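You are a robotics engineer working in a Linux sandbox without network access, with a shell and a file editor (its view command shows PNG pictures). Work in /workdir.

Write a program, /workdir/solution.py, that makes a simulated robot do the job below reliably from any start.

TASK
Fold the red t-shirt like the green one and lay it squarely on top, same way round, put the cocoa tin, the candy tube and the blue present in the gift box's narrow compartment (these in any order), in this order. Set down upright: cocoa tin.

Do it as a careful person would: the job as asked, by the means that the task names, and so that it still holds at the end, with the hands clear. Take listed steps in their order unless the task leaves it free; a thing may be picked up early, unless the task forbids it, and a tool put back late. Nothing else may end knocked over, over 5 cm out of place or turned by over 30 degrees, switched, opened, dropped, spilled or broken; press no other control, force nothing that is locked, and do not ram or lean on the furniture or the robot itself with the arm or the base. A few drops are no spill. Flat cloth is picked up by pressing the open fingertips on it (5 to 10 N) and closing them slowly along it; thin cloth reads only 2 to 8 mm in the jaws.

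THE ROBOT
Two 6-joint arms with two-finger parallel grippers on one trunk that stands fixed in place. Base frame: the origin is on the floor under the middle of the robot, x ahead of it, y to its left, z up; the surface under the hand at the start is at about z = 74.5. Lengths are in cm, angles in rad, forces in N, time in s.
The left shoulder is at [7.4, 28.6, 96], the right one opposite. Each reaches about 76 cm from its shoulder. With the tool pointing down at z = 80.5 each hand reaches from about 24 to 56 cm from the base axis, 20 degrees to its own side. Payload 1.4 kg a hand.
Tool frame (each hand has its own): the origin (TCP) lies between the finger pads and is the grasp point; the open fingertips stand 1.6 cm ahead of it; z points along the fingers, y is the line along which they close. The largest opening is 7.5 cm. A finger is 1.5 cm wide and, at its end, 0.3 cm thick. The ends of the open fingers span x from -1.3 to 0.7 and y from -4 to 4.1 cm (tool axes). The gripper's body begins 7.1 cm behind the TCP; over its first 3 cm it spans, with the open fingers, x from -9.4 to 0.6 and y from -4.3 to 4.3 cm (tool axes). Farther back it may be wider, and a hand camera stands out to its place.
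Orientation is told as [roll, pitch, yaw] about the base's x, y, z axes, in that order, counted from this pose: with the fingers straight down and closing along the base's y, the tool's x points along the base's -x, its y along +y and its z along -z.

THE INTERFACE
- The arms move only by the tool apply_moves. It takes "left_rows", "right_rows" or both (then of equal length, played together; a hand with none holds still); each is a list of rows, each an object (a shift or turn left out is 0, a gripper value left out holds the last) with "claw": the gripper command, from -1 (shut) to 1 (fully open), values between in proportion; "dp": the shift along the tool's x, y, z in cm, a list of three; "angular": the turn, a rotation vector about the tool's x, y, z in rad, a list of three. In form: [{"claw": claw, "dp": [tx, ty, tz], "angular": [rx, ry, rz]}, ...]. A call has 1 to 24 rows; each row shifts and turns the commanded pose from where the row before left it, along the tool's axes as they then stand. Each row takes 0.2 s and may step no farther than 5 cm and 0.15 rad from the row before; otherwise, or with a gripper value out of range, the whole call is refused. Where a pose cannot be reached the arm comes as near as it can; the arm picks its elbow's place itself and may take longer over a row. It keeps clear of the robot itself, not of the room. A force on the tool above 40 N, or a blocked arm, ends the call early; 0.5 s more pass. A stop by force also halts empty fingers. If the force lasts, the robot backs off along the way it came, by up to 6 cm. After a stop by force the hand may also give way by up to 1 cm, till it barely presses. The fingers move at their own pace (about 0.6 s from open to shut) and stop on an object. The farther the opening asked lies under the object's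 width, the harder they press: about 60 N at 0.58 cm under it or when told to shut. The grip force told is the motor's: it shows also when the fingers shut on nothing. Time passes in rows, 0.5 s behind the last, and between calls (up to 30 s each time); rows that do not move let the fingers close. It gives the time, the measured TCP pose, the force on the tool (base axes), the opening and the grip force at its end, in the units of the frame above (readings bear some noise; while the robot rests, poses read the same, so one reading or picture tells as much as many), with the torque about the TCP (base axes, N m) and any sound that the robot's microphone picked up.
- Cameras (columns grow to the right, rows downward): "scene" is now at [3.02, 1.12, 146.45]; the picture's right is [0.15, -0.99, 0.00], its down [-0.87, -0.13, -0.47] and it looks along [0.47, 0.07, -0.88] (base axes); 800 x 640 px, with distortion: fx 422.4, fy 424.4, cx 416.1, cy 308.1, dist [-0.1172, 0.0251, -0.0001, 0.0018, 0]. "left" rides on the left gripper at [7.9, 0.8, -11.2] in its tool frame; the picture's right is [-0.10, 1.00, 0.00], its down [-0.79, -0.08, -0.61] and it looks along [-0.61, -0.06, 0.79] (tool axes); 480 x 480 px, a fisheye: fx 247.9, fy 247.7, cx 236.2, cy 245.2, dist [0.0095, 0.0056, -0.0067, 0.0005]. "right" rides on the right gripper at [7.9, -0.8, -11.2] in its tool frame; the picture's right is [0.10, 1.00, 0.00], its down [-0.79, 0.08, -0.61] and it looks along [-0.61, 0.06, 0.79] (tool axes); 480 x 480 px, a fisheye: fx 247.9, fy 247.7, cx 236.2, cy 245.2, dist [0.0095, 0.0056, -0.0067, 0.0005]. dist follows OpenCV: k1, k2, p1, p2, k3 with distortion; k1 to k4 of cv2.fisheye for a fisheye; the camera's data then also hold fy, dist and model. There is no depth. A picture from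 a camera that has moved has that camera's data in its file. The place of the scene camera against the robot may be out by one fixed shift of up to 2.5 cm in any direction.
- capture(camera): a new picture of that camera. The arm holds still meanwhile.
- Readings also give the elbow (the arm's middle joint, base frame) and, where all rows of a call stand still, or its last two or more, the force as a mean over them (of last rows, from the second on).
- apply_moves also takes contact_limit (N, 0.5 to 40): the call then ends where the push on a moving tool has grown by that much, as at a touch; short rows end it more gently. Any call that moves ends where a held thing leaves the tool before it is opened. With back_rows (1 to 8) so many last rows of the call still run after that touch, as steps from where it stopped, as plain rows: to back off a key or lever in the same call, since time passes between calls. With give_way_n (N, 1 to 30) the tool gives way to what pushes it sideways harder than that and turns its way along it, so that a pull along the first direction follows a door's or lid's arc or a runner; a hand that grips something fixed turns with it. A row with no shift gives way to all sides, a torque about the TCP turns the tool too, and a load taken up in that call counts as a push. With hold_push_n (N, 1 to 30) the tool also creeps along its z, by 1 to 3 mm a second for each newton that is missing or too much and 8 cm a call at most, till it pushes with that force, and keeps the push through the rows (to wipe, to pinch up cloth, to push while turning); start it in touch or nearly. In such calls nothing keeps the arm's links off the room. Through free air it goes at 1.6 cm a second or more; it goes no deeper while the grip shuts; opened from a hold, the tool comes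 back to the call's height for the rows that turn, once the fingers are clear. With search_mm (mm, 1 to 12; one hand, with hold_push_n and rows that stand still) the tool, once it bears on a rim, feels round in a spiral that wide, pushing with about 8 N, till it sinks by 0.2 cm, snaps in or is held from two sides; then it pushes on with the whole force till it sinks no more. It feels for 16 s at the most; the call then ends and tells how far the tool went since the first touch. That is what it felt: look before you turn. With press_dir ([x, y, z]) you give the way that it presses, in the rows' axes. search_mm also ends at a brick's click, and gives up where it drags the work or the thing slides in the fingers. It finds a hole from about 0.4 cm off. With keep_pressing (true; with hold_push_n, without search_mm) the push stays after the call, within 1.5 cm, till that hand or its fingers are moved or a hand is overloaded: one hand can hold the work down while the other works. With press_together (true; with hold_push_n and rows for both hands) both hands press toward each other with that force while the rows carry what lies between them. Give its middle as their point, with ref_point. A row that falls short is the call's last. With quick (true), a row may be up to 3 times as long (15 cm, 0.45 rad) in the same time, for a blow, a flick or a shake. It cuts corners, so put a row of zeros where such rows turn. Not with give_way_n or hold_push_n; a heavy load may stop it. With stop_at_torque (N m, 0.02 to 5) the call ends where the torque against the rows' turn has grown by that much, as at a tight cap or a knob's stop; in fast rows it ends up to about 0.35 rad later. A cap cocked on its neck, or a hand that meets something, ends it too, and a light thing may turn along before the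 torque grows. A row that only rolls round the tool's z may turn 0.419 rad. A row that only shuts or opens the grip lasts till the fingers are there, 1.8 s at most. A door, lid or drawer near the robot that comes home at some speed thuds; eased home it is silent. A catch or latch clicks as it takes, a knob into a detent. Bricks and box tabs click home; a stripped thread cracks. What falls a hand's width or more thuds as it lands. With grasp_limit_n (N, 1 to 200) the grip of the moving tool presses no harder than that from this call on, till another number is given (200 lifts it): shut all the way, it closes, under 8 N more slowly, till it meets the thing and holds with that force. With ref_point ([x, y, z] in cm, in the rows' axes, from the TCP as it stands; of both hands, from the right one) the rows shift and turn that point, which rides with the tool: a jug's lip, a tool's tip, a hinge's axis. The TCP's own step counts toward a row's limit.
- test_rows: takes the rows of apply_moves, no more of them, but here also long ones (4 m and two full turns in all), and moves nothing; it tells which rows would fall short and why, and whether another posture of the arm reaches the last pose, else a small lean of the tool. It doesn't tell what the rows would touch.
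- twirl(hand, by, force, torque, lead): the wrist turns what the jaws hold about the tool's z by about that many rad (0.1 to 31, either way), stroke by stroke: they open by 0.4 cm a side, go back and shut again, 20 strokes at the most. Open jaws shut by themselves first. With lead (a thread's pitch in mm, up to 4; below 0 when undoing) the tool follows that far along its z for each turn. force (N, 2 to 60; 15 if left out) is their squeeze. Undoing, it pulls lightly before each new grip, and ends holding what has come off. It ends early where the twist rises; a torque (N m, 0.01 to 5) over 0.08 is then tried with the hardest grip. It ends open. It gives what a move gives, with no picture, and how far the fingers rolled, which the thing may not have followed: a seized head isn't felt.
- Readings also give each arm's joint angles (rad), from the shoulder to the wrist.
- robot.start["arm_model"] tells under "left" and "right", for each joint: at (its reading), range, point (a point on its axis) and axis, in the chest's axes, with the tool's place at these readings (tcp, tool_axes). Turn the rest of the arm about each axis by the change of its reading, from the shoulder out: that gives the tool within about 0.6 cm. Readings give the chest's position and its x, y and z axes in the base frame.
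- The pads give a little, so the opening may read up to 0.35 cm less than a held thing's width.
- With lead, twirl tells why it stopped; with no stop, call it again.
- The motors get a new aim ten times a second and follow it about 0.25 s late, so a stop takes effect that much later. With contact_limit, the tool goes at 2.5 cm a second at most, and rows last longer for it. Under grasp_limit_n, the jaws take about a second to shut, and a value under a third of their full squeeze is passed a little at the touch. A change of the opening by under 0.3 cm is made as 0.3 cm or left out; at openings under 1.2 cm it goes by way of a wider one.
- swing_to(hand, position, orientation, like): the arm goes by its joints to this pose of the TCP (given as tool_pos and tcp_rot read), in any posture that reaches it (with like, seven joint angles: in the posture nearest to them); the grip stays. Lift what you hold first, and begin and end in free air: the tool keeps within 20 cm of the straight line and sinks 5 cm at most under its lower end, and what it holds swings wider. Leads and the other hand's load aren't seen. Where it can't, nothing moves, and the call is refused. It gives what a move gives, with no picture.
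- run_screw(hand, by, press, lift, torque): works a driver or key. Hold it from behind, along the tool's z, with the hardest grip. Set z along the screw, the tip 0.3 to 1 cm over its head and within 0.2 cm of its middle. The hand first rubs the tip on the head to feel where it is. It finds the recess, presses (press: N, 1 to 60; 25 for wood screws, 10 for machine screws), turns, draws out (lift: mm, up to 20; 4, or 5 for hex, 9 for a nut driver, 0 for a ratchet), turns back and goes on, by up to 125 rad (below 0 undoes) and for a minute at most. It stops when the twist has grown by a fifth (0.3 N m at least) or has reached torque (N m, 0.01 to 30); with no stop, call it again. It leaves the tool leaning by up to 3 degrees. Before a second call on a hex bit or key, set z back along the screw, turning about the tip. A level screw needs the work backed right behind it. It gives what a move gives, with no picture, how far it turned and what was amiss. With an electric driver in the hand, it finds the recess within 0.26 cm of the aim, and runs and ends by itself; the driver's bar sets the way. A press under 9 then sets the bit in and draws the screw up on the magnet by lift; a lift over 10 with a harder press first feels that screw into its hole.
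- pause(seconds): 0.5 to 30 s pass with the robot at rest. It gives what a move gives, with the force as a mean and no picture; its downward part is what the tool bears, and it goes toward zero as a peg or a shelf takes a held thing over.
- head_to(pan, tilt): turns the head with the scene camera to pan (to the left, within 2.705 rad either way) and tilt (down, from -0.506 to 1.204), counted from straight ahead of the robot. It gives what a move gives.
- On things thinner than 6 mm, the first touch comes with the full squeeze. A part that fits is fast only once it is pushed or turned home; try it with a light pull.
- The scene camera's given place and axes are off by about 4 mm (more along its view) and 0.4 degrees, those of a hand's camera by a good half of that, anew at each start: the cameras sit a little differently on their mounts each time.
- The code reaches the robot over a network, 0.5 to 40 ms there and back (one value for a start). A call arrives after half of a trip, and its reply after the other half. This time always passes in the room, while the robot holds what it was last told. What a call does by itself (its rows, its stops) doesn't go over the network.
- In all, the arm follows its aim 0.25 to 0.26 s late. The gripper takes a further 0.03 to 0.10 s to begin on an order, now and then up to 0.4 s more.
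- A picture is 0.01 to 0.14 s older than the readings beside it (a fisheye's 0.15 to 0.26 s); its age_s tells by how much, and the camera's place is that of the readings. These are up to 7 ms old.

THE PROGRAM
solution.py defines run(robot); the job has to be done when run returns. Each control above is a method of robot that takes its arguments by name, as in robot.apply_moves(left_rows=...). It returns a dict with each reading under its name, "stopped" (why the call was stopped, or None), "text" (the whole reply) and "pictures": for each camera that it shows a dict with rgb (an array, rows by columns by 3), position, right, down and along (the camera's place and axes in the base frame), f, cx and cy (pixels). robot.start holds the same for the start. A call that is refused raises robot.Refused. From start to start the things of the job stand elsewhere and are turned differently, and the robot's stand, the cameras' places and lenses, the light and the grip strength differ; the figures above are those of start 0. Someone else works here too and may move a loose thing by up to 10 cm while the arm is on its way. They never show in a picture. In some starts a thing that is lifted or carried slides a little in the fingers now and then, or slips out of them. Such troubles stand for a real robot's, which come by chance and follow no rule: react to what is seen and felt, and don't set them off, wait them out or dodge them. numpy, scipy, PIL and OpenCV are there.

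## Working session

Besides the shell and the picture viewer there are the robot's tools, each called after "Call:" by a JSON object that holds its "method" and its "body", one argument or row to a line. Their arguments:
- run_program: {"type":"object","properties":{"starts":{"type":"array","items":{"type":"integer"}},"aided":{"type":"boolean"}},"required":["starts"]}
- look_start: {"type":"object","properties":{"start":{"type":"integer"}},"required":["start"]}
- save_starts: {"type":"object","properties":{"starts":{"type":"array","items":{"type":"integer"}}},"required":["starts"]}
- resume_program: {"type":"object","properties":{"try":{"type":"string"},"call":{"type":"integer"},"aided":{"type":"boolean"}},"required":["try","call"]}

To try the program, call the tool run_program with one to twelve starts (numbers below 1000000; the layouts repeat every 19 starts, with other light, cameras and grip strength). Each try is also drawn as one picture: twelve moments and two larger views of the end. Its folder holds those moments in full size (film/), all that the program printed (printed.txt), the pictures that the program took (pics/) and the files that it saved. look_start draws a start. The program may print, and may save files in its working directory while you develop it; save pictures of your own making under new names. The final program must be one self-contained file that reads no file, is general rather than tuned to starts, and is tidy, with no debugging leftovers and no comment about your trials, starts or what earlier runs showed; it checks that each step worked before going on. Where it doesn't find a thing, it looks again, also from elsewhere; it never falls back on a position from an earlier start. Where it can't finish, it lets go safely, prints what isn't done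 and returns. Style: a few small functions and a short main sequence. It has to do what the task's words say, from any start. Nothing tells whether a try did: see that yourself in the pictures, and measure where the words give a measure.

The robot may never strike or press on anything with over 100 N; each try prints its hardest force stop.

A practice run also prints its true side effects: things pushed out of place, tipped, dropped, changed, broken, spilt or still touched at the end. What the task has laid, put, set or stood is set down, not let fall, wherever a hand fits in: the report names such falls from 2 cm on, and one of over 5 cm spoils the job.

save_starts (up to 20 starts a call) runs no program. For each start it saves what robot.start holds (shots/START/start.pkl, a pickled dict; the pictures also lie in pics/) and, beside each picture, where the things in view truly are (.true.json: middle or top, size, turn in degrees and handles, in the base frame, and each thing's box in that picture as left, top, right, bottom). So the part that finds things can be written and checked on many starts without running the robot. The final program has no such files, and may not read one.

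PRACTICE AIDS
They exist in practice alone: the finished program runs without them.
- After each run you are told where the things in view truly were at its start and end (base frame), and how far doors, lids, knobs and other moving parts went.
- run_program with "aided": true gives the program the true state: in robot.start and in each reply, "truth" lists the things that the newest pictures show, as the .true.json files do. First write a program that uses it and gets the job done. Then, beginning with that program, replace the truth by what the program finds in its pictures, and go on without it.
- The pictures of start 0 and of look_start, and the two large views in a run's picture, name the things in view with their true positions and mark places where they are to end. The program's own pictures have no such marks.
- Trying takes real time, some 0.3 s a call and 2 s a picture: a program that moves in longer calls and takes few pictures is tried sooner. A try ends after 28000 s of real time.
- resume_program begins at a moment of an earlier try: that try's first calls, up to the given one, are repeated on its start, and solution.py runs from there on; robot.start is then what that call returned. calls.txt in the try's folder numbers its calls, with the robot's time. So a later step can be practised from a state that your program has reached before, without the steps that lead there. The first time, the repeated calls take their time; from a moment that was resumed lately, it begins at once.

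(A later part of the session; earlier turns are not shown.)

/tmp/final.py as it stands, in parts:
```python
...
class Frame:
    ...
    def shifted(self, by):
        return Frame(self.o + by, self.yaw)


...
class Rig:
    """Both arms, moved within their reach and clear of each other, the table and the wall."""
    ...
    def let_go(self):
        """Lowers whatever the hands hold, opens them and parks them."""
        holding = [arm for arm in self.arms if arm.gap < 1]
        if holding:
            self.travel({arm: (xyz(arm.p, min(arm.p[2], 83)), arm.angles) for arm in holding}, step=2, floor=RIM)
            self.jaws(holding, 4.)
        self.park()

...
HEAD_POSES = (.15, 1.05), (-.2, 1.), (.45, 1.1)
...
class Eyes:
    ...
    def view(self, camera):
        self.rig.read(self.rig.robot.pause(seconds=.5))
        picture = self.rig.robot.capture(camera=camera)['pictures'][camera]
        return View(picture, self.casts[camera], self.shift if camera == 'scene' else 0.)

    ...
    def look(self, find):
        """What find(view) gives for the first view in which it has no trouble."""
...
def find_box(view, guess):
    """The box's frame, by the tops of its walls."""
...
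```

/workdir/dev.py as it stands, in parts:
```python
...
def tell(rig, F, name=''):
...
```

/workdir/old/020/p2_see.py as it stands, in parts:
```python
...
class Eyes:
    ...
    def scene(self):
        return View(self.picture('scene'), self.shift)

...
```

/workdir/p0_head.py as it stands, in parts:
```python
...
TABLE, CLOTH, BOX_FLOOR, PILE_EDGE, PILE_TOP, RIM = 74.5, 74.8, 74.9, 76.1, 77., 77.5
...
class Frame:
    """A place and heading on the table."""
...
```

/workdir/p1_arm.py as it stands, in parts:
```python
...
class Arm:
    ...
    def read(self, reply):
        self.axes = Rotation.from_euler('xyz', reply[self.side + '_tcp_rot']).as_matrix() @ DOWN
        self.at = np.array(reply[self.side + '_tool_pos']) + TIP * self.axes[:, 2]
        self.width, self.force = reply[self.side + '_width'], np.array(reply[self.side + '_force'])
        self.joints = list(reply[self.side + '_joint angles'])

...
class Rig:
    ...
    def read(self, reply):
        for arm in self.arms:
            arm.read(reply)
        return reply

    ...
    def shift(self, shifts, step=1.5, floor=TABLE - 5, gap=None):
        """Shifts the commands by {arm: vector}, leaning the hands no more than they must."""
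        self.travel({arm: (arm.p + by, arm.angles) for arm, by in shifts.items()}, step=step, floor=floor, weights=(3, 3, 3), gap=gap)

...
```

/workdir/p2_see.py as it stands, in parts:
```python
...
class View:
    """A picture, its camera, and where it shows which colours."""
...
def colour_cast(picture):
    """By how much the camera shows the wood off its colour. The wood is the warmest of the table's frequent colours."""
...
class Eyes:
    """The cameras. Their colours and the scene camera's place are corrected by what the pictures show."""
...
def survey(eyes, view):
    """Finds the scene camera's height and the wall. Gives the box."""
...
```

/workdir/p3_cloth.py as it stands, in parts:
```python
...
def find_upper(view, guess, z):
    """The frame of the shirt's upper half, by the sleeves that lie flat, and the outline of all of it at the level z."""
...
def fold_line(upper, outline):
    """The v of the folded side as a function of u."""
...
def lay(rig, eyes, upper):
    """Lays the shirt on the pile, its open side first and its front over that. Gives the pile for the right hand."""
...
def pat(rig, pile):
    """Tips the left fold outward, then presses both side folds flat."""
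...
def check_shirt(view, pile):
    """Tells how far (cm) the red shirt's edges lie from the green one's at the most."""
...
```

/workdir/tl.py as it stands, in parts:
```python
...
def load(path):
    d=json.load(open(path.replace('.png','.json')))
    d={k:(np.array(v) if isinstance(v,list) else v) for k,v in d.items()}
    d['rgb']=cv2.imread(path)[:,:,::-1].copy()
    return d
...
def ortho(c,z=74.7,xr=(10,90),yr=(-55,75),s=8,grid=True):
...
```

```bash
cd /workdir && cat fin.py && python fin.py v/f.png 6 10 79 $(ls -d runs/055_* | sort -t t -k3 -n)
```

```text
# fin.py out cols scale z files : scene pictures seen from above round the true green shirt (camera calibrated on the box), with its true outline
# a run folder in place of a file means its last scene picture
import sys,re,pickle,json,glob,os
from tl import *
say=lambda *a:None
exec(open('p0_head.py').read()); exec(open('p2_see.py').read())
out,cols,s,z=sys.argv[1],int(sys.argv[2]),float(sys.argv[3]),float(sys.argv[4]); ims=[]; cal={}
for f in sys.argv[5:]:
    if os.path.isdir(f): f=sorted(glob.glob(f+'/pics/*scene.png'))[-1]
    d=f.split('/pics')[0]; n=int(d.split('start')[1])%19
    T={t['name']:t for t in json.load(open(f'shots/{n}/pics/000_scene.true.json'))['things']}
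    G,B=(Frame(T[k]['centre'],rad(T[k]['yaw']+90)) for k in ('folded green t-shirt','flat gift box'))
    if d not in cal:
        v=View(load(sorted(glob.glob(d+'/pics/*scene.png'))[:2][-1])); rays=v.rims()
        rays=thinned(rays[np.abs(off_rims(B.local(hit(v.eye,rays,RIM))))<2.5],400)
        cal[d]=robust_fit(lambda x:off_rims(B.local(hit(v.eye+x,rays,RIM))),[0,0,-1],[2,2,2])[0]
    c=load(f); c['position']=c['position']+cal[d]
    U,V=np.meshgrid(np.arange(16,-16,-1/s),np.arange(15,-15,-1/s),indexing='ij')
    P=G.world(np.stack([U,V],-1)); uv=project(c,np.dstack([P,U*0+z])).astype(np.float32)
    im=cv2.remap(c['rgb'],uv[...,0],uv[...,1],cv2.INTER_CUBIC)[:,:,::-1]; im=np.ascontiguousarray(np.clip(255*(im/255.)**.7*1.1,0,255).astype('uint8'))
    cv2.rectangle(im,(int((15-9.45)*s),int((16-11.45)*s)),(int((15+9.45)*s),int((16+11.45)*s)),(255,255,0),1)
    cv2.putText(im,d[5:8]+'_'+d[14:]+'/'+f.split('/')[-1][:3],(3,12),0,0.45,(255,255,255),1); ims.append(im)
rows=[np.hstack(ims[i:i+cols]) for i in range(0,len(ims),cols)]; w=max(r.shape[1] for r in rows)
cv2.imwrite(out,np.vstack([np.pad(r,((0,0),(0,w-r.shape[1]),(0,0))) for r in rows]))
```

View /workdir/v/f.png

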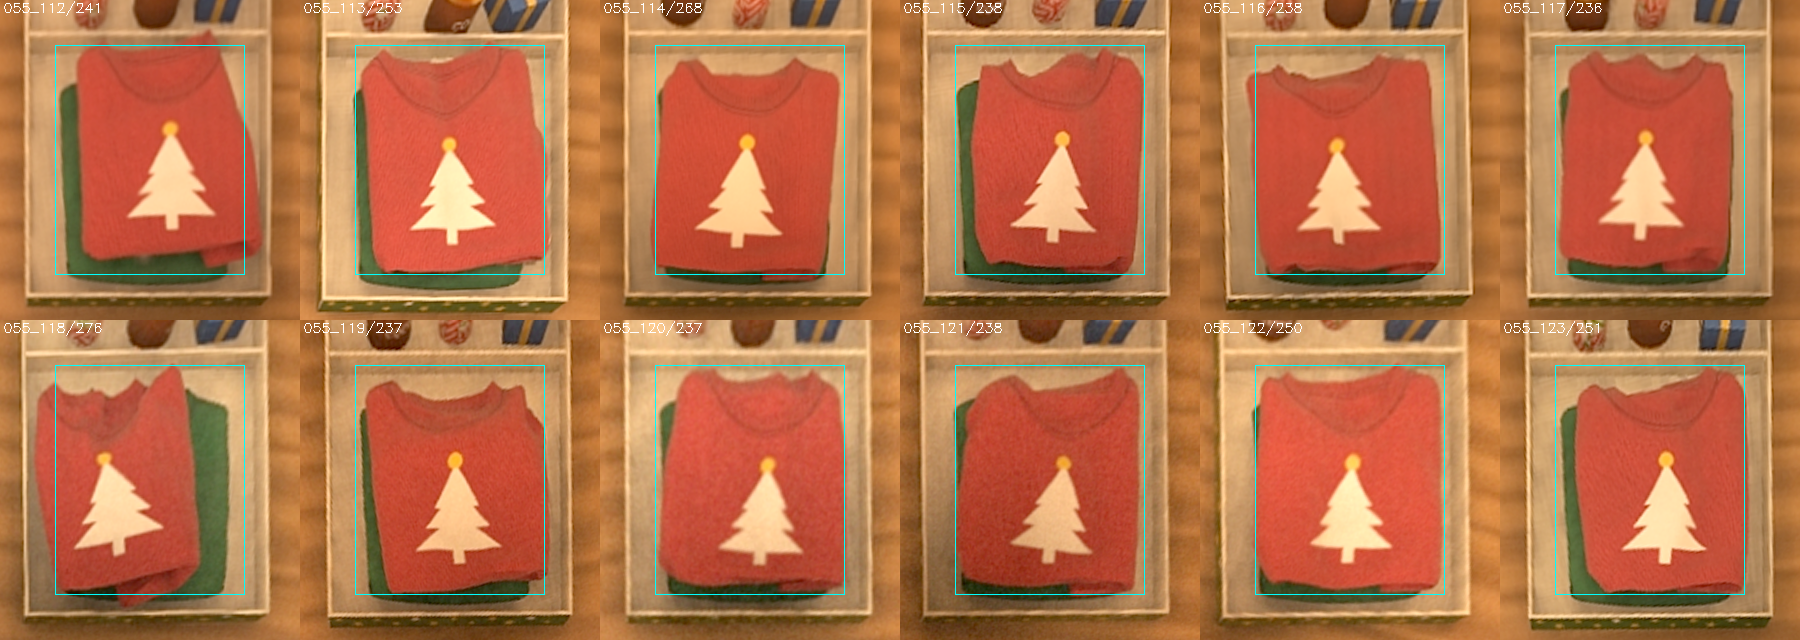

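```bash
cd /workdir && python ext.py -v 052 053 054 2>&1 | tail -50; for r in 052 053 054 055; do grep -h -E "^LAID|^TWIST|^SIDE_FOLD|self.aim, self" old/$r/p3_cloth.py; done
```

```text
  23 -11.6  10.3  -9.9   8.5  22.0  18.4  -9.6   8.3  -1.1   0.1  -1.1  18.2   9.5
  28 -10.9  12.2  -8.4  10.1  23.2  18.6  -8.3   9.2   0.9   5.2   1.2  18.4   9.2
  29 -10.5  11.6  -7.9  10.1  22.1  18.0  -7.8   9.6   0.8   5.1  -0.0  18.0   9.1
  30 -11.4  10.7  -7.9   9.8  22.2  17.7  -7.2   9.3   5.6   3.9   2.4  17.3   8.8
  33 -11.0  10.6  -9.3   8.5  21.6  17.8  -8.7   8.3  -6.7  -0.4   0.3  17.8   9.1
  35 -10.6  11.3 -10.0   9.6  21.9  19.6  -9.7   9.2   1.7  -3.5   1.5  19.6   9.4
  42 -11.5  10.0  -8.0  12.2  21.5  20.2  -6.8  11.7  -7.5   7.7  -4.1  20.0   8.8
  47 -11.9  11.9  -8.8  10.1  23.8  19.0  -8.3   9.7  -5.2   2.1  -5.0  19.3   8.9
  49 -11.0  10.5  -8.2   9.6  21.5  17.9  -8.0   9.2  -1.9   0.4  -2.0  17.7   9.0
  52 -11.1  11.6  -9.6   9.0  22.7  18.6  -8.6   8.6 -14.4  -2.3  -0.9  18.4   8.6
  68 -11.3  10.6 -10.2   8.9  21.9  19.1  -9.8   8.4  -4.2   5.4  -1.8  19.1   9.0
  71 -12.4  11.3 -10.0   9.4  23.6  19.4  -9.5   8.7  -4.8  -4.8  -5.5  18.5   9.3
052   umin  umax  vmin  vmax   len   wid  Rmid  Lmid  Rang  Lang  rect rectw fill
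     -11.3  11.1  -9.0   9.7  22.3  18.7  -8.5   9.2  -3.1   1.6  -1.3  18.5   9.1
       0.5   0.7   0.9   1.0   0.8   0.8   0.9   0.9   5.0   3.8   2.4   0.8   0.2
  30 -12.1  10.5  -8.3   9.7  22.6  18.0  -8.0   9.3  -3.3   4.2  -1.3  18.0   9.1
  33 -11.5  10.6 -10.0  10.0  22.1  20.0  -9.4   9.7  -6.4  -0.1  -1.1  19.9   8.9
  42 -11.0  12.2  -8.6   9.6  23.2  18.2  -8.2   9.4  -2.4   0.2  -1.6  18.0   9.0
  47 -11.5  10.4 -10.1   8.3  22.0  18.4  -9.7   7.8  -2.9   6.2   2.6  18.3   9.0
  52 -11.1  10.4 -10.5   9.1  21.6  19.6  -9.3   8.3 -10.1  -8.0  -8.3  17.9   9.0
  68 -12.2  10.6  -4.7  12.1  22.8  16.7  -3.9  10.0  -3.9   4.6  -2.6  16.7   8.8
  80 -12.6  11.1  -8.8   9.9  23.7  18.7  -8.0   9.3  -8.8  -5.0  -7.7  17.7   9.4
  86 -11.2  11.1  -8.5   8.9  22.3  17.4  -8.3   8.6   0.8   1.0   3.8  17.5   9.2
  91 -11.6  10.8 -10.1   8.7  22.4  18.8  -9.7   8.2   2.7   4.5   2.9  18.2   9.3
 100 -11.3  12.1  -9.3   8.8  23.4  18.2  -8.9   8.2   3.6   4.1   4.0  17.4   9.4
 102 -10.6  12.2  -9.3   9.1  22.8  18.4  -9.1   8.7   0.0  -3.9  -0.1  18.4   9.4
 111 -10.6  11.4  -9.7   9.6  22.0  19.3  -9.5   8.9   0.2  -5.6  -0.8  19.2   9.1
053   umin  umax  vmin  vmax   len   wid  Rmid  Lmid  Rang  Lang  rect rectw fill
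     -11.5  11.1  -9.0   9.5  22.6  18.5  -8.5   8.9  -2.5   0.2  -0.9  18.1   9.1
       0.6   0.7   1.5   0.9   0.6   0.9   1.5   0.7   4.1   4.6   3.9   0.8   0.2
  28 -11.0  11.1 -10.1   8.9  22.1  19.1 -10.0   7.9   0.2   5.8   6.5  18.5   9.2
  49 -10.7  12.0  -8.7   7.8  22.7  16.4  -8.3   7.5  -1.2   2.8  -0.0  16.4   9.4
  52 -12.5  10.2  -9.8   9.2  22.7  19.0  -9.5   9.0  -3.1   1.3  -1.5  18.9   9.0
  61 -10.9  12.0  -9.2   8.4  22.9  17.6  -8.8   8.2   2.6   2.0   2.6  17.2   9.6
  66 -11.9  11.2 -10.1   9.5  23.1  19.5  -9.1   9.1  -9.2   2.5  -9.1  19.7   8.7
  68 -11.6  10.4  -8.3   9.3  22.0  17.6  -7.8   9.0  -5.4   1.9  -3.8  17.5   9.2
  71 -12.1   9.7 -10.3   7.2  21.8  17.5 -10.0   7.1   0.6  -0.1   2.4  17.7   9.5
  72 -11.8  10.1  -9.7   8.2  21.9  18.0  -8.6   8.0  -5.2  -1.3  -2.2  17.6   9.3
  87 -12.7  10.0  -9.6   9.6  22.7  19.2  -8.6   9.1  -7.7  -4.0  -6.3  18.0   9.4
  90 -12.0   9.5 -10.5   7.9  21.4  18.4  -9.7   7.7  -5.4   0.8   0.9  18.4   9.1
  92 -10.8  12.1  -9.7   8.5  22.9  18.2  -9.6   8.1  -1.1  -2.6  -0.3  18.2   9.5
 105 -11.8  10.1  -8.8   9.9  21.9  18.6  -8.0   9.6   8.0   1.1   3.3  18.4   9.3
054   umin  umax  vmin  vmax   len   wid  Rmid  Lmid  Rang  Lang  rect rectw fill
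     -11.7  10.7  -9.6   8.7  22.4  18.3  -9.0   8.3  -2.2   0.8  -0.6  18.0   9.3
       0.6   0.9   0.7   0.8   0.5   0.8   0.7   0.7   4.6   2.5   4.1   0.8   0.2
SIDE_FOLD = 6.2
TWIST = rad(2.5)  # by so much the shirt ends to the right of the heading in which the hands lay it
        self.aim, self.errors, self.tilt = Frame(pile(.2, 0), pile.yaw + TWIST), {}, 0.
SIDE_FOLD = 6.2
LAID = 3.7, 3, 90  # where over the pile the hands let go of that fold: v, height and slope
TWIST = rad(2.5)  # by so much the shirt ends to the right of the heading in which the hands lay it
        self.aim, self.errors, self.tilt = Frame(pile(.2, 0), pile.yaw + TWIST), dict.fromkeys(rig.arms, 0.), 0.
SIDE_FOLD = 6.2
LAID = 3.7, 3, 90  # where over the pile the hands let go of that fold: v, height and slope
TWIST = rad(3.3)  # by so much the shirt ends to the right of the heading in which the hands lay it
        self.aim, self.errors, self.tilt = Frame(pile(.2, 0), pile.yaw + TWIST), dict.fromkeys(rig.arms, 0.), 0.
SIDE_FOLD = 6.2
LAID = 3.9, 3, 90  # where over the pile the hands let go of that fold: v, height and slope
TWIST = rad(3.3)  # by so much the shirt ends to the right of the heading in which the hands lay it
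        self.aim, self.errors, self.tilt = Frame(pile(.5, 0), pile.yaw + TWIST), dict.fromkeys(rig.arms, 0.), 0.
```

```bash
cd /workdir && cat build.sh main5.py main1.py tidy.py && grep -n "say(" p3_cloth.py | head -40
```

```text
#!/bin/sh
cd /workdir; cat p0_head.py p1_arm.py p2_see.py p3_cloth.py p4_items.py dev.py ${1:-main1.py} > solution.py


# ---------------------------------------------------------------- the job

def retried(step, rig, eyes, *facts):
    """Runs a step of the folding; after trouble it lets go and begins that step anew, with a fresh look."""
    for _ in range(2):
        try:
            return step(rig, eyes, *facts)
        except Trouble as trouble:
            log(rig, 'RETRY'); say(trouble)
            rig.let_go()
    return step(rig, eyes, *facts)


def run(robot):
    rig = Rig(robot)
    eyes = Eyes(rig)
    G = true_frame(robot.start, 'folded green'); say('true', fr(shirt_frame(robot.start)), fr(true_frame(robot.start, 'flat gift')), fr(G))
    undone = ['the red t-shirt', 'the gifts']
    try:
        eyes.look(lambda view: survey(eyes, view))
        upper = retried(half_fold, rig, eyes)
        upper = retried(side_fold, rig, eyes, upper)
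        pile = retried(lay, rig, eyes, upper)
        pat(rig, pile)
        off, box = eyes.look(lambda view: (check_shirt(view, pile), find_box(view, pile.shifted(4.9 * pile.u))))
        rig.read(robot.pause(seconds=.5)); tell(rig, None, 'END')
        undone = [f'the red t-shirt (an edge is {off:.1f} cm off)'] * int(off > 2.5) + ['the gifts']
    except (Trouble, robot.Refused) as trouble:
        log(rig, 'TROUBLE'); say(trouble)
        print('Stopped:', trouble)
        rig.let_go()
    print('Not done: ' + ', '.join(undone) if undone else 'Done.')


# ---------------------------------------------------------------- the job

def retried(step, rig, eyes, *facts):
    """Runs a step of the folding; after trouble it lets go and begins that step anew, with a fresh look."""
    for _ in range(2):
        try:
            return step(rig, eyes, *facts)
        except Trouble as trouble:
            log(rig, 'RETRY'); say(trouble)
            rig.let_go()
    return step(rig, eyes, *facts)


def run(robot):
    rig = Rig(robot)
    eyes = Eyes(rig)
    G = true_frame(robot.start, 'folded green'); say('true', fr(shirt_frame(robot.start)), fr(true_frame(robot.start, 'flat gift')), fr(G))
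    undone = ['the red t-shirt', 'the gifts']
    try:
        eyes.look(lambda view: survey(eyes, view))
        upper = retried(half_fold, rig, eyes)
        upper = retried(side_fold, rig, eyes, upper)
        pile = retried(lay, rig, eyes, upper)
        pat(rig, pile)
        off, box = eyes.look(lambda view: (check_shirt(view, pile), find_box(view, pile.shifted(4.9 * pile.u))))
        rig.read(robot.pause(seconds=.5)); tell(rig, None, 'END')
        undone = [f'the red t-shirt (an edge is {off:.1f} cm off)'] * int(off > 2.5) + ['the gifts']
        undone[-1:] = pack_all(rig, eyes, box)
    except (Trouble, robot.Refused) as trouble:
        log(rig, 'TROUBLE'); say(trouble)
        print('Stopped:', trouble)
        with suppress(Trouble):
            rig.let_go()
    print('Not done: ' + ', '.join(undone) if undone else 'Done.')
# writes the final solution.py: the parts without their logging lines
import ast,re,sys
src=''.join(open(f).read() for f in 'p0_head.py p1_arm.py p2_see.py p3_cloth.py p4_items.py main1.py'.split())
DEV={'say','log','snap','tell','dump'}
lines=src.split('\n'); by={}
for n in ast.walk(ast.parse(src)):
    if isinstance(n,ast.stmt) and not hasattr(n,'body'): by.setdefault(n.lineno,[]).append(n)
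def dev(n): return isinstance(n,ast.Expr) and isinstance(n.value,ast.Call) and getattr(n.value.func,'id',0) in DEV
drop=set()
for k,ns in by.items():
    if any(map(dev,ns)):
        for n in ns:
            assert dev(n) or re.search('pause|true_frame',ast.unparse(n)),lines[k-1]
            drop|=set(range(n.lineno,n.end_lineno+1))
out='\n'.join(l for i,l in enumerate(lines,1) if i not in drop)
L=out.split('\n')
for n in ast.walk(ast.parse(out)):
    if isinstance(n,ast.ExceptHandler) and n.name and not any(isinstance(m,ast.Name) and m.id==n.name for b in n.body for m in ast.walk(b)):
        L[n.lineno-1]=L[n.lineno-1].replace(' as '+n.name,'')
out='\n'.join(L)
assert not re.search(r'\b(say|log|snap|tell|dump|fr|truth|true_frame|open)\(',out.replace('np.log(','')), 'leftover'
open(sys.argv[1] if len(sys.argv)>1 else 'solution.py','w').write(out)
print(len(out.split('\n')),'lines,',len(drop),'dropped')
27:    log(rig, 'down', bites); say('   off', [(arm.at[:2] - above[arm][:2]).round(1) for arm in bites])
31:    log(rig, 'shut', bites); say('   off', [(arm.at[:2] - bite).round(1) for arm, bite in bites.items()])
34:    say('   widths', [arm.width for arm in bites])
46:        say('RETRY pinch')
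61:        say('short', round(short, 1))
90:    say('aim', fr(upper))
96:    say('upper', fr(upper))
137:        say('RETRY no look at the fold')
156:    say('drag', round(drag, 1))
163:    say('more', round(more, 1)); log(rig, 'half', [L])
184:        say('near %.1f edge v %.1f..%.1f' % (near, self.line(near), self.line(42)))
241:        say('off', round(off, 1), 'tilt', round(fold.tilt, 1)); tell(rig, None, 'MID')
250:    say('expect', fr(upper))
292:    say('edges', edges.round(1))
```

```bash
cd /workdir && cat dev.py | head -60; ls runs/055_start112; for d in $(ls -d runs/054_* runs/053_* | sort -t t -k3 -n); do echo $d $(grep -A1 END $d/printed.txt | head -2 | cut -c1-200); done
```

```text
def say(*a):
    with open('log.txt', 'a') as f:
        print(*a, file=f)

_read = Rig.read
def _r(self, reply):
    self.last = reply
    return _read(self, reply)
Rig.read = _r

def log(rig, name, arms=None):
    say('%-7s t=%.0f' % (name, rig.last['t']), ' | '.join('%s %s d%s a%s F%s w %.2f' % (
        a.side[0], a.at.round(1), (a.p - a.at).round(1), np.degrees(angles_of(a.axes)).round(), a.force.round(0), a.width) for a in arms or rig.arms))

def truth(r, name):
    return next((t for t in r.get('truth', []) if t['name'].startswith(name)), None)

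def shirt_frame(r):
    c = np.array(truth(r, 'red')['own_corners'])[:, :2]
    return Frame((c[0] + c[1]) / 2, heading(c[1] - c[0]) - np.pi / 2)

def true_frame(r, name):
    b = truth(r, name)
    return Frame(b['centre'], rad(b['yaw'] + 90))

def fr(F):
    return '(%.1f %.1f %.0f°)' % (*F.o, np.degrees(F.yaw))

def snap(rig, *cams):
    rig.robot.pause(seconds=.5)
    for c in cams:
        r = rig.robot.capture(camera=c)
    return r

def tell(rig, F, name=''):
    t = truth(rig.last, 'red') or truth(rig.robot.pause(seconds=.5), 'red')
    if F is None:
        global G0
        F = G0 = true_frame(rig.last, 'folded green') if truth(rig.last, 'folded green') else G0 or true_frame(rig.robot.start, 'folded green')
        name += ' g' + fr(F)
    if t:
        say('TRUE', name, 'corners', F.local(np.array(t['corners'])).round(1).tolist(), 'own', F.local(np.array(t['own_corners'])).round(1).tolist(), 'neck', F.local(np.array(t['neck'])).round(1), 'top', t['top_z'])

G0 = None


import pickle
def dump(rig, name, facts, *cams):
    rig.read(rig.robot.pause(seconds=.5))
    pics = {c: rig.robot.capture(camera=c)['pictures'][c] for c in cams}
    rig.read(rig.robot.pause(seconds=.5))
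    t = truth(rig.last, 'red')
    G = true_frame(rig.robot.start, 'folded green')
    with open('dump.pkl', 'ab') as f:
        pickle.dump(dict(name=name, facts=facts, pics=pics, truth=rig.last.get('truth'), G=(G.o, G.yaw), arms=[(a.at, a.axes, a.p, a.width, a.force) for a in rig.arms]), f)
    log(rig, name); tell(rig, G, name)
    c = G.local(np.array(t['corners']))
    return c[np.argsort((np.arctan2(c[:, 1], c[:, 0]) - np.pi / 2) % (2 * np.pi))]
calls.txt
film
film.png
pics
printed.txt
solution.py
runs/054_start28
runs/053_start30
runs/053_start33
runs/053_start42
runs/053_start47
runs/054_start49
runs/053_start52
runs/054_start52
runs/054_start61
runs/054_start66
runs/053_start68
runs/054_start68
runs/054_start71
runs/054_start72
runs/053_start80
runs/053_start86
runs/054_start87
runs/054_start90
runs/053_start91
runs/054_start92
runs/053_start100
runs/053_start102
runs/054_start105
runs/053_start111
```

```bash
cd /workdir && ls runs/054_start28; for d in $(ls -d runs/054_* runs/053_* | sort -t t -k3 -n); do echo $d $(grep 'TRUE END' $d/log.txt | cut -c1-260); done; cat runs/055_start112/printed.txt
```

```text
calls.txt
dump.pkl
film
film.png
log.txt
pics
printed.txt
solution.py
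runs/054_start28 TRUE END g(45.9 -9.7 -6°) corners [[8.4, 8.7], [-11.1, 5.6], [-10.5, -8.9], [10.3, -8.0]] own [[8.4, 0.9], [8.7, 0.2], [1.2, 3.4], [1.6, -2.2]] neck [ 9.9 -0.1] top 80.4
runs/053_start30 TRUE END g(38.3 -10.5 -7°) corners [[-10.5, 7.8], [-11.4, -6.9], [9.3, -7.1], [9.9, 8.6]] own [[4.8, 7.7], [7.2, 0.6], [2.1, 5.9], [3.6, -1.0]] neck [9.5 0.9] top 80.5
runs/053_start33 TRUE END g(50.0 -12.7 6°) corners [[9.5, 8.3], [-8.7, 9.4], [-11.4, -6.3], [8.5, -9.1]] own [[4.0, 5.3], [8.6, -4.4], [1.9, 2.2], [2.2, -2.4]] neck [8.9 1.6] top 80.4
runs/053_start42 TRUE END g(39.0 -14.6 6°) corners [[10.1, 8.2], [-9.6, 8.2], [-11.1, -4.7], [9.1, -7.1]] own [[8.9, 6.8], [8.2, -1.9], [0.2, 5.5], [3.2, -2.0]] neck [9.2 0.5] top 80.4
runs/053_start47 TRUE END g(45.9 -9.7 -6°) corners [[-10.2, 6.0], [-11.2, -8.6], [9.6, -7.7], [9.4, 7.3]] own [[5.0, 4.0], [6.2, -0.9], [3.1, 4.3], [3.1, -4.0]] neck [ 8.8 -0.3] top 81.0
runs/054_start49 TRUE END g(38.3 -10.5 -7°) corners [[-10.7, 6.5], [-10.5, -7.0], [10.8, -7.3], [9.5, 7.7]] own [[8.4, 5.6], [10.6, -0.7], [2.3, 4.6], [2.1, -3.0]] neck [9.7 0.3] top 80.5
runs/053_start52 TRUE END g(50.0 -12.7 6°) corners [[-10.7, 8.3], [-11.0, -6.6], [8.1, -10.5], [9.5, 6.5]] own [[6.0, 2.3], [6.2, -3.0], [2.6, 2.9], [-0.4, -4.0]] neck [ 8.8 -1. ] top 80.6
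runs/054_start52 TRUE END g(50.0 -12.7 6°) corners [[9.6, 8.0], [-10.4, 6.3], [-12.1, -7.4], [9.1, -8.6]] own [[6.2, 2.7], [8.7, -2.8], [0.1, 3.5], [2.7, -3.6]] neck [9. 0.8] top 80.5
runs/054_start61 TRUE END g(39.0 -14.7 6°) corners [[9.2, 8.5], [-11.0, 7.1], [-10.4, -8.5], [10.6, -7.4]] own [[8.3, 5.7], [9.7, -1.3], [0.3, 4.7], [0.5, -2.8]] neck [10. 1.] top 80.0
runs/054_start66 TRUE END g(45.9 -9.7 -6°) corners [[-10.2, 7.1], [-11.2, -6.8], [6.5, -10.0], [9.4, 8.8]] own [[9.2, 5.6], [7.9, -4.5], [1.2, 1.6], [2.9, -3.7]] neck [8.1 1.1] top 80.5
runs/053_start68 TRUE END g(38.2 -10.1 -6°) corners [[-11.7, 8.4], [-11.4, -3.9], [6.5, -4.1], [10.0, 10.6]] own [[4.5, 7.4], [5.9, 0.5], [0.4, 7.5], [-0.0, 0.3]] neck [8.1 5.2] top 81.3
runs/054_start68 TRUE END g(38.3 -10.5 -7°) corners [[-9.3, 7.3], [-11.9, -6.0], [8.2, -7.7], [9.7, 8.7]] own [[8.0, 6.7], [7.5, -0.9], [1.9, 3.7], [1.1, -1.9]] neck [8.9 1.3] top 80.9
runs/054_start71 TRUE END g(50.0 -12.7 7°) corners [[7.3, 7.1], [-11.8, 6.8], [-11.6, -8.1], [8.6, -9.5]] own [[2.9, 2.7], [6.6, -1.7], [0.3, 2.5], [0.7, -4.9]] neck [ 7.5 -1.1] top 80.8
runs/054_start72 TRUE END g(42.0 -13.7 0°) corners [[-11.0, 7.0], [-11.6, -7.5], [6.3, -10.0], [9.4, 7.3]] own [[5.0, 4.7], [8.2, -3.1], [0.7, 4.4], [0.2, -4.1]] neck [ 9. -0.6] top 80.6
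runs/053_start80 TRUE END g(39.0 -14.6 6°) corners [[10.7, 7.9], [-10.7, 9.3], [-12.1, -5.9], [7.0, -9.1]] own [[7.2, 6.2], [6.7, -3.0], [-1.1, 4.9], [2.2, -2.7]] neck [9.5 0.1] top 80.5
runs/053_start86 TRUE END g(30.1 -10.2 0°) corners [[8.5, 8.9], [-10.7, 6.4], [-9.9, -7.3], [9.6, -7.9]] own [[8.7, 0.0], [8.0, -1.9], [-1.2, 7.1], [1.9, -0.2]] neck [9.5 0.1] top 80.7
runs/054_start87 TRUE END g(38.3 -10.5 -7°) corners [[-10.9, 8.9], [-12.4, -6.5], [7.5, -9.7], [9.3, 8.0]] own [[5.3, 4.4], [7.2, -0.1], [1.4, 4.6], [-1.1, -1.1]] neck [ 8.8 -0. ] top 80.4
runs/054_start90 TRUE END g(50.0 -12.7 6°) corners [[8.4, 7.6], [-11.0, 6.9], [-11.7, -8.0], [7.9, -10.0]] own [[6.2, 3.8], [7.9, -1.6], [1.3, 3.0], [1.4, -4.5]] neck [ 8.1 -0.3] top 80.5
runs/053_start91 TRUE END g(42.0 -13.7 0°) corners [[9.0, 8.3], [-11.3, 7.0], [-11.0, -8.5], [8.8, -7.4]] own [[4.3, 3.8], [8.4, -0.2], [0.6, 3.7], [2.2, -3.8]] neck [9.2 0.5] top 80.5
runs/054_start92 TRUE END g(47.9 -20.2 -14°) corners [[-10.2, 7.3], [-10.4, -8.6], [9.6, -8.8], [9.6, 8.7]] own [[8.6, 5.1], [9.3, -1.1], [1.9, 3.8], [1.1, -4.1]] neck [10.1 1. ] top 80.2
runs/053_start100 TRUE END g(41.7 -15.0 -11°) corners [[-11.0, 7.5], [-10.0, -8.2], [9.9, -8.3], [8.8, 8.8]] own [[7.0, 5.3], [7.2, -0.7], [1.0, 5.9], [2.3, -3.9]] neck [10. 1.] top 80.3
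runs/053_start102 TRUE END g(35.9 -19.1 3°) corners [[9.8, 8.3], [-10.0, 8.8], [-9.8, -8.0], [9.2, -9.0]] own [[9.7, 4.5], [9.4, -0.6], [0.2, 5.4], [0.4, -1.8]] neck [10.6 0. ] top 80.1
runs/054_start105 TRUE END g(30.1 -10.2 0°) corners [[9.0, 9.2], [-11.1, 8.3], [-10.2, -8.6], [9.5, -6.2]] own [[4.8, 2.3], [3.6, -0.1], [-4.1, 5.2], [1.5, -0.3]] neck [7.7 0.7] top 81.0
runs/053_start111 TRUE END g(47.9 -20.2 -14°) corners [[-10.6, 8.5], [-10.1, -8.6], [11.2, -6.9], [9.0, 8.1]] own [[7.0, 3.6], [9.1, -1.3], [0.3, 3.1], [-2.5, -2.3]] neck [9.8 0.4] top 80.5
Done.
```

```bash
cd /workdir && head -5 runs/055_start118/calls.txt | cut -c1-250; sed -n 55,125p runs/055_start118/calls.txt | cut -c1-150; ls runs/055_start118/pics | grep png | head -40 | tr '\n' ' '
```

```text
1 3.4 s apply_moves
2 4.5 s head_to
3 5.5 s pause
4 5.5 s capture
5 7.2 s pause
55 78.8 s pause
56 78.8 s capture
57 83.3 s apply_moves
58 84.3 s pause
59 84.4 s capture
60 86.8 s apply_moves
61 87.8 s pause
62 87.8 s capture
63 89.8 s apply_moves
64 90.8 s apply_moves
65 91.9 s apply_moves
66 92.8 s apply_moves
67 94.6 s apply_moves
68 96.6 s apply_moves
69 97.5 s apply_moves
70 99.3 s apply_moves
71 100.3 s apply_moves
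72 101.3 s apply_moves
73 102.0 s apply_moves
74 104.0 s apply_moves
75 105.9 s apply_moves
76 106.8 s apply_moves
77 108.4 s apply_moves
78 109.4 s apply_moves
79 110.3 s apply_moves
80 111.2 s apply_moves
81 112.0 s apply_moves
82 114.0 s apply_moves
83 115.9 s apply_moves
84 116.8 s apply_moves
85 118.4 s apply_moves
86 119.1 s apply_moves
87 120.5 s apply_moves
88 123.7 s apply_moves
89 124.7 s pause
90 124.7 s capture
91 129.3 s apply_moves
92 130.3 s pause
93 130.3 s capture
94 132.7 s apply_moves
95 133.7 s pause
96 133.7 s capture
97 135.7 s apply_moves
98 136.9 s apply_moves
99 137.8 s apply_moves
100 139.8 s apply_moves
101 141.8 s apply_moves
102 142.8 s apply_moves
103 144.3 s apply_moves
104 146.7 s apply_moves
105 149.1 s apply_moves
106 150.1 s pause
107 150.1 s capture
108 152.5 s apply_moves
109 153.5 s pause
110 153.5 s capture
111 154.5 s apply_moves
112 155.7 s apply_moves
113 156.6 s apply_moves
114 157.4 s apply_moves
115 160.2 s apply_moves
116 161.9 s apply_moves
117 162.8 s apply_moves
118 164.7 s apply_moves
119 170.1 s apply_moves
120 171.6 s pause
121 175.3 s apply_moves
122 176.3 s pause
123 176.3 s capture
124 179.6 s apply_moves
125 181.1 s pause
000_left.png 000_right.png 000_scene.png 005_scene.png 007_scene.png 012_left.png 014_right.png 028_left.png 030_right.png 041_scene.png 045_left.png 059_scene.png 068_scene.png 072_left.png 075_left.png 109_scene.png 112_left.png 116_left.png 129_right.png 132_right.png 147_right.png 153_right.png 159_right.png 206_scene.png 208_scene.png 211_right.png 214_right.png 221_right.png 231_scene.png 234_right.png 237_right.png 244_right.png 250_right.png 255_scene.png 258_right.png 261_right.png 266_right.png 276_scene.png 
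```

```bash
cd /workdir && cat tl.py | head -30; cat > t70.py <<'EOF'
# t70.py RUNDIR scenepic : casts, camera height, wall and the upper frame of a try
import sys,re,pickle,json,glob,os
from tl import *
say=lambda *a:None
log=tell=say
for f in ('p0_head.py','p1_arm.py','p2_see.py','p3_cloth.py'): exec(open(f).read())
d=sys.argv[1]
class Q: pass
e=Eyes.__new__(Eyes); e.rig=Q(); e.shift=np.zeros(3)
e.casts={c:colour_cast(load(f'{d}/pics/000_{c}.png')) for c in ('scene','left','right')}
fs=sorted(glob.glob(d+'/pics/*scene.png'))
survey(e,View(load(fs[1]),e.casts['scene'],e.shift))
v=View(load(f'{d}/pics/{sys.argv[2]}_scene.png'),e.casts['scene'],e.shift)
best=None
for x in (4,8,12):
  for y in (4,10,16,22):
    try:
        U,o=find_upper(v,Frame((x,y),0),TABLE+1.5); best=U; break
    except Trouble: pass
  if best: break
print(dict(casts={k:c.round(2).tolist() for k,c in e.casts.items()},shift=e.shift.round(2).tolist(),wall=float(e.rig.wall),upper=[*best.o.round(1).tolist(),round(float(best.yaw),3)]))
print(fold_line(U,o)([23,31,37,42]))
EOF
python t70.py runs/055_start118 068
```

```text
import numpy as np, cv2, json
def load(path):
    d=json.load(open(path.replace('.png','.json')))
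    d={k:(np.array(v) if isinstance(v,list) else v) for k,v in d.items()}
    d['rgb']=cv2.imread(path)[:,:,::-1].copy()
    return d
def project(c,P):
    P=np.asarray(P,float); d=P-c['position']
    x,y,z=d@c['right'],d@c['down'],d@c['along']
    k=c['dist']
    if c['model']=='fisheye':
        r=np.hypot(x,y)+1e-9; t=np.arctan2(r,z); t2=t*t
        s=t*(1+t2*(k[0]+t2*(k[1]+t2*(k[2]+t2*k[3]))))/r
        u,v=x*s,y*s
    else:
        x,y=x/z,y/z; r2=x*x+y*y; s=1+r2*(k[0]+r2*(k[1]+r2*k[4]))
        u=x*s+2*k[2]*x*y+k[3]*(r2+2*x*x); v=y*s+k[2]*(r2+2*y*y)+2*k[3]*x*y
    return np.stack([u*c['f']+c['cx'],v*c['fy']+c['cy']],-1)
def ortho(c,z=74.7,xr=(10,90),yr=(-55,75),s=8,grid=True):
    X,Y=np.meshgrid(np.arange(xr[1],xr[0],-1/s),np.arange(yr[1],yr[0],-1/s),indexing='ij')
    uv=project(c,np.stack([X,Y,X*0+z],-1)).astype(np.float32)
    im=cv2.remap(c['rgb'],uv[...,0],uv[...,1],cv2.INTER_CUBIC)[:,:,::-1].copy()
    if grid:
        for x in range(int(np.ceil(xr[0]/10)*10),int(xr[1]),10):
            cv2.putText(im,str(x),(0,int((xr[1]-x)*s)),0,0.4,(255,255,255),1)
            for y in range(int(np.ceil(yr[0]/10)*10),int(yr[1]),10):
                cv2.drawMarker(im,(int((yr[1]-y)*s),int((xr[1]-x)*s)),(255,255,255),cv2.MARKER_CROSS,5)
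        for y in range(int(np.ceil(yr[0]/10)*10),int(yr[1]),10):
            cv2.putText(im,str(y),(int((yr[1]-y)*s),10),0,0.4,(255,255,255),1)
    return imTraceback (most recent call last):
  File "/workdir/t70.py", line 12, in <module>
    survey(e,View(load(fs[1]),e.casts['scene'],e.shift))
    ~~~~~~^^^^^^^^^^^^^^^^^^^^^^^^^^^^^^^^^^^^^^^^^^^^^^
  File "<string>", line 311, in survey
  File "<string>", line 304, in find_pile
  File "<string>", line 167, in place
NameError: name 'fr' is not defined. Did you mean: 'f'?
```

```bash
cd /workdir && sed -i 's/^log=tell=say/log=tell=fr=say/' t70.py && python t70.py runs/055_start118 068 && python - <<'EOF'
import cv2,numpy as np
d='runs/055_start118/pics/'
ims=[cv2.imread(d+'068_scene.png')[120:500,180:600],cv2.imread(d+'109_scene.png')[120:500,180:600],cv2.imread(d+'075_left.png')[:380,30:450],cv2.imread(d+'116_left.png')[:380,30:450]]
im=np.hstack(ims); im=np.clip(255*(im/255.)**.7*1.1,0,255).astype('uint8')
cv2.imwrite('v/a.png',im)
EOF
```

```text
{'casts': {'scene': [-0.06, -0.06], 'left': [-0.06, -0.06], 'right': [-0.02, -0.02]}, 'shift': [0.0, 0.0, -1.42], 'wall': -48.25, 'upper': [38.7, -8.1, 1.026]}Traceback (most recent call last):
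  File "/workdir/t70.py", line 22, in <module>
    print(fold_line(U,o)([23,31,37,42]))
          ~~~~~~~~~^^^^^
  File "<string>", line 126, in fold_line
Trouble: the side of the shirt is not folded
```

```bash
cd /workdir && python - <<'EOF'
from tl import *
d='runs/055_start118/pics/'
ims=[]
for k in ('059','068','109'):
    c=load(d+k+'_scene.png'); c['position'][2]-=1.42
    ims.append(ortho(c,75.5,(18,68),(-12,48),9))
im=np.hstack(ims); im=np.clip(255*(im/255.)**.7*1.1,0,255).astype('uint8')
cv2.imwrite('v/a.png',im)
EOF
```

```text
(no output)
```

View /workdir/v/a.png

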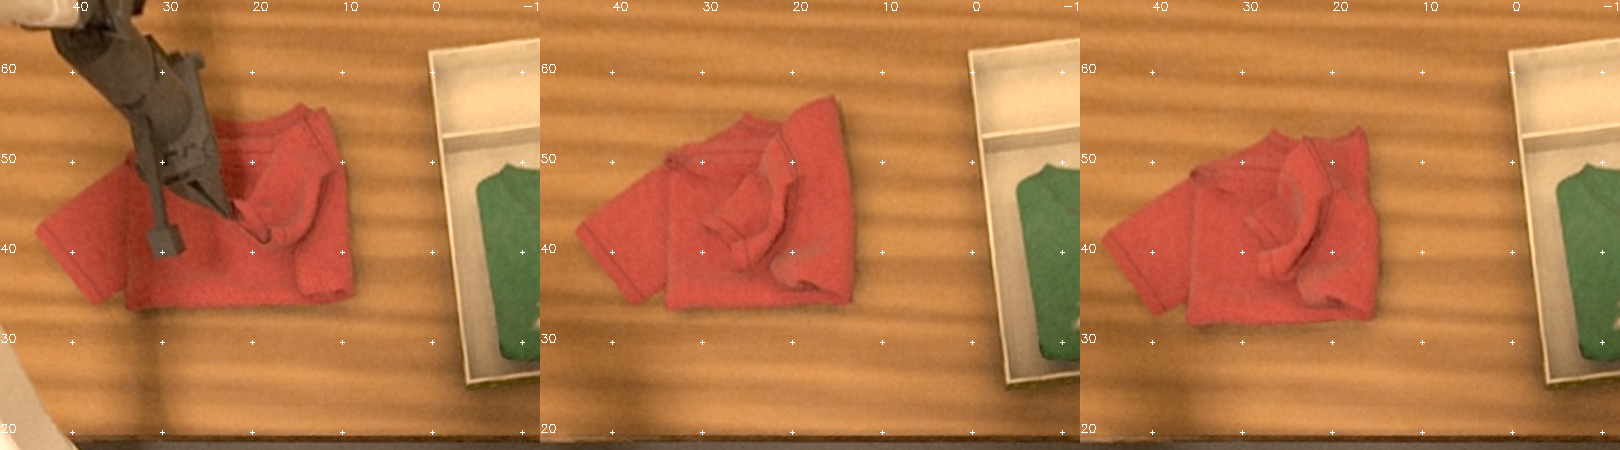

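```bash
cd /workdir && sed -n 48,57p runs/055_start118/calls.txt && sed -n 10,50p p3_cloth.py && sed -n 208,262p p3_cloth.py && cat > mainr.py <<'EOF'


def run(robot):
    rig = Rig(robot)
    rig.wall = -48.25
    eyes = Eyes.__new__(Eyes)
    eyes.rig, eyes.shift, eyes.head = rig, np.array([0, 0, -1.42]), HEAD_POSES[0]
    eyes.casts = {'scene': [-0.06, -0.06], 'left': [-0.06, -0.06], 'right': [-0.02, -0.02]}
    upper = Frame((12.5, 18), 0.)
    try:
        pile = lay(rig, eyes, upper)
        pat(rig, pile)
        off, box = eyes.look(lambda view: (check_shirt(view, pile), find_box(view, pile.shifted(4.9 * pile.u))))
        rig.read(robot.pause(seconds=.5)); tell(rig, None, 'END')
    except Trouble as trouble:
        log(rig, 'TROUBLE'); say(trouble)
        rig.let_go()
        eyes.view('scene')
EOF
./build.sh mainr.py
```

```text
48 69.3 s capture
49 71.4 s apply_moves
50 72.1 s apply_moves
51 72.9 s apply_moves
52 74.0 s apply_moves
53 75.2 s apply_moves
54 77.8 s apply_moves
55 78.8 s pause
56 78.8 s capture
57 83.3 s apply_moves
def nip(rig, bites, inward, gap, z, lags):
    """Presses one finger on each bite {arm: xy} and one beside the cloth, draws that one in and lifts a little.

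    The stroke is longer by the lags {arm: cm}. Gives how far friction held each hand back.
    """
    fitting = rig.orient({arm: (xyz(bite, z), arm.angles) for arm, bite in bites.items()}, TABLE + 1, (1.5, 1, 4))
    rig.travel({arm: (arm.p + xyz(bite - inward * gap / 2 - arm.at[:2], 0), fitting[arm][1]) for arm, bite in bites.items()},
               step=1.5, weights=(1.5, 1, 4), gap=gap)
    above = {arm: xyz(bite - inward * gap / 2, z + 1.6 + arm.drop(gap)) for arm, bite in bites.items()}
    rig.shift({arm: above[arm] - arm.at for arm in bites})
    rig.settle(above)
    stroke = xyz(inward * (gap / 2 - .2), 0)
    free = {arm: (arm.p + stroke + 2 * UP, arm.angles) for arm in bites}
    touch = {arm: arm.p + (z - arm.at[2]) * UP for arm in bites}
    press = {arm: pushing(arm.side, touch[arm], arm.R, -7 * UP) for arm in bites}
    rig.travel({arm: (touch[arm] - .3 * UP, arm.angles) for arm in bites},
               {arm: (p, angles_of(R)) for arm, (p, R) in press.items()}, step=.7, floor=TABLE - 5, weights=(4, 4, 4))
    log(rig, 'down', bites); say('   off', [(arm.at[:2] - above[arm][:2]).round(1) for arm in bites])
    ends = rig.orient({arm: (arm.p + stroke + xyz(lags[arm] * inward, 0), arm.angles) for arm in bites}, TABLE - 5, (4, 4, 4))
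    rig.move({arm: [(p, tool(angles), 0.)] for arm, (p, angles) in ends.items()}, rows=int(gap / .8))
    rig.jaws(bites, 0.)
    log(rig, 'shut', bites); say('   off', [(arm.at[:2] - bite).round(1) for arm, bite in bites.items()])
    lags = {arm: np.clip(lags[arm] + (bite - arm.at[:2]) @ inward - .8, 0, 3) for arm, bite in bites.items()}
    rig.travel(free, step=1.5, floor=TABLE - 5, weights=(3, 3, 3))
    say('   widths', [arm.width for arm in bites])
    return lags


def pinch(rig, bites, inward, gap, z=CLOTH, thinnest=.1, deeper=.5):
    """Takes the cloth at the bites {arm: xy}. A hand that gets too little of it tries again, deeper by so much."""
    lags = dict.fromkeys(bites, 0.)
    for misses in range(3):
        lags = nip(rig, {arm: bite + misses * deeper * inward for arm, bite in bites.items()}, inward, gap, z, lags)
        bites = {arm: bite for arm, bite in bites.items() if arm.width < thinnest}
        if not bites:
            return
        say('RETRY pinch')
    raise Trouble('the fingers missed the cloth')


def check_hold(*arms):
    rig.travel({arm: (pile(*spot, 92), look)}, {arm: (pile(*spot, 85), look)}, gap=5.8)
    fold.errors[arm] = eyes.error(arm, pile)
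    rig.travel({arm: fold.pose(arm, -3 * (arm is rig.R), 86, angles)}, {arm: fold.pose(arm, v, TABLE + 6, angles)}, weights=(1.2, .7, 4))


def take_fold(rig, eyes, fold):
    """Pinches the folded side at the shoulder with the left hand and at the near end with the right."""
    L, R = rig.arms
    upper = fold.upper
    approach(rig, eyes, fold, L, rad([-3, 0, -25]), rad([0, 0, 6]), .5)
    bite = fold.pose(L, 3.4, TABLE, np.zeros(3))[0][:2] + eyes.offset(L, thinned(fold.outline), TABLE + 1.5, 2)
    pinch(rig, {L: bite}, upper.v, 5.8, TABLE + .5, .37)
    rig.travel({L: (xyz(L.p[:2] - 1.5 * upper.v, TABLE + 2.5), rad([-3, 0, -52]) + [upper.yaw, 0, 0])})
    tilt_at_pile = rig.orient(fold.over(*LAID), RIM)[R][1][1]
    approach(rig, eyes, fold, R, rad([10, 12, 0]), rad([10, max(22, np.degrees(tilt_at_pile) - 9), 5]), 2.)
    u, v = eyes.corner(R, upper)
    bite = upper(u + 2.3, fold.line(u) + min(.7 * (v - fold.line(u)), 4.2) + 3.3)
    sag = 3 * max(R.angles[1] - rad(25), 0)
    pinch(rig, {R: bite}, upper.v, 5.6, TABLE + .5 + sag, .35, -1.2)
    fold.lean[R][1] = R.angles[1]


def land_sleeve(rig, eyes, fold, box):
    """Lays the hanging sleeve on the pile from left to right. If it lands askew, lifts it and lays it anew."""
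    over = fold.over
    rig.travel(fold.lifted(3, 90), fold.lifted(-3, 105), over(7, 31.5), step=2.5, weights=(1, 1, .5))
    for tries_left in (2, 1, 0):
        rig.read(rig.robot.pause(seconds=1))
        check_hold(*rig.arms)
        log(rig, 'hang')
        rig.travel(over(6, 29, 0, .6), over(-1.2, 22, 0, 1.1), over(-5.9, 17, 0, 1.1), step=1.5, floor=RIM, weights=(1, 1, .5))
        log(rig, 'mid')
        off = eyes.near_end(rig.R, fold.errors[rig.R], box, fold.aim) + 11.2
        say('off', round(off, 1), 'tilt', round(fold.tilt, 1)); tell(rig, None, 'MID')
        if abs(off) < 1.3 - .2 * tries_left or not tries_left:
            return
        fold.tilt = np.clip(fold.tilt - .4 * off, -1.4, 1.8)
        rig.travel(over(-1.2, 22.5), over(6, 29), over(7, 31.5), step=2, floor=RIM, weights=(1, 1, .5))


def lay(rig, eyes, upper):
    """Lays the shirt on the pile, its open side first and its front over that. Gives the pile for the right hand."""
    say('expect', fr(upper))
    (upper, outline), (box, pile) = eyes.look(lambda view: (find_upper(view, upper, TABLE + 1.5), find_pile(view)))
    tell(rig, upper)
    fold = Fold(rig, upper, outline, pile)
    take_fold(rig, eyes, fold)
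    land_sleeve(rig, eyes, fold, box)
    over, end = fold.over, fold.over(*LAID)
    rig.travel(over(-5.8, 13.1, 10, 1.1), over(-4.6, 10.9, 20, .6), over(-1.3, 8, 45), over(1.9, 5.4, 70), end, step=1.5, floor=RIM)
    rig.settle({arm: p + xyz(pile.u * ((arm.at - p)[:2] @ pile.u), 0) for arm, (p, _) in end.items()})
    rig.read(rig.robot.pause(seconds=1))
    dump(rig, 'LAID', dict(pile=(pile.o, pile.yaw), box=(box.o, box.yaw), shift=eyes.shift.copy(), casts=eyes.casts, errors=list(fold.errors.values()), tilt=fold.tilt))
    rig.shift({arm: (arm.at[2] + 1 - arm.p[2]) * UP for arm in rig.arms}, step=.6, gap=3.6)
    log(rig, 'open'); tell(rig, None, 'OPEN')
```

Call:
{"method": "resume_program", "body": {
  "try": "055_start118",
  "call": 55,
  "aided": true
}}

```text
start 118: the program ran to its end; ended at 204 s after 80 calls; force stops 0; side effects: none; picture: runs/056_start118/film.png
truly, at the start (base frame, cm): red t-shirt middle [50.6, 29.2, 74.7], its own corners (two of the hem, then the upper outer ends) [[24.0, 18.9, 74.7], [32.3, 51.1, 74.7], [68.0, 50.8, 74.8], [55.4, 2.0, 74.8]], the middle of its top edge [70.2, 24.2, 74.7], 100% lying open; cocoa tin middle [32.0, -35.2, 77.5], turned -40.0 degrees; gift box's narrow compartment top [57.0, -12.5, 74.9], turned -83.0 degrees; candy tube middle [55.7, -35.7, 78.2], turned 23.0 degrees; blue present middle [40.7, -33.5, 76.3], turned 26.0 degrees; folded green t-shirt middle [39.0, -14.7, 75.9], turned -84.0 degrees; flat gift box middle [43.9, -14.0, 76.0], turned -83.0 degrees
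truly, at the end (base frame, cm): red t-shirt middle [37.5, -13.7, 78.4], its own corners (two of the hem, then the upper outer ends) [[44.0, -10.1, 78.7], [48.0, -14.0, 77.4], [36.5, -6.9, 77.1], [39.7, -14.2, 77.6]], the middle of its top edge [47.5, -13.3, 77.9], 23% lying open; cocoa tin middle [32.0, -35.2, 77.5], turned -40.0 degrees; gift box's narrow compartment top [57.0, -12.5, 74.9], turned -83.0 degrees; candy tube middle [55.7, -35.7, 78.2], turned 23.0 degrees; blue present middle [40.7, -33.5, 76.3], turned 26.0 degrees; folded green t-shirt middle [39.0, -14.5, 75.9], turned -83.0 degrees; flat gift box middle [43.9, -14.0, 76.0], turned -83.0 degrees
```

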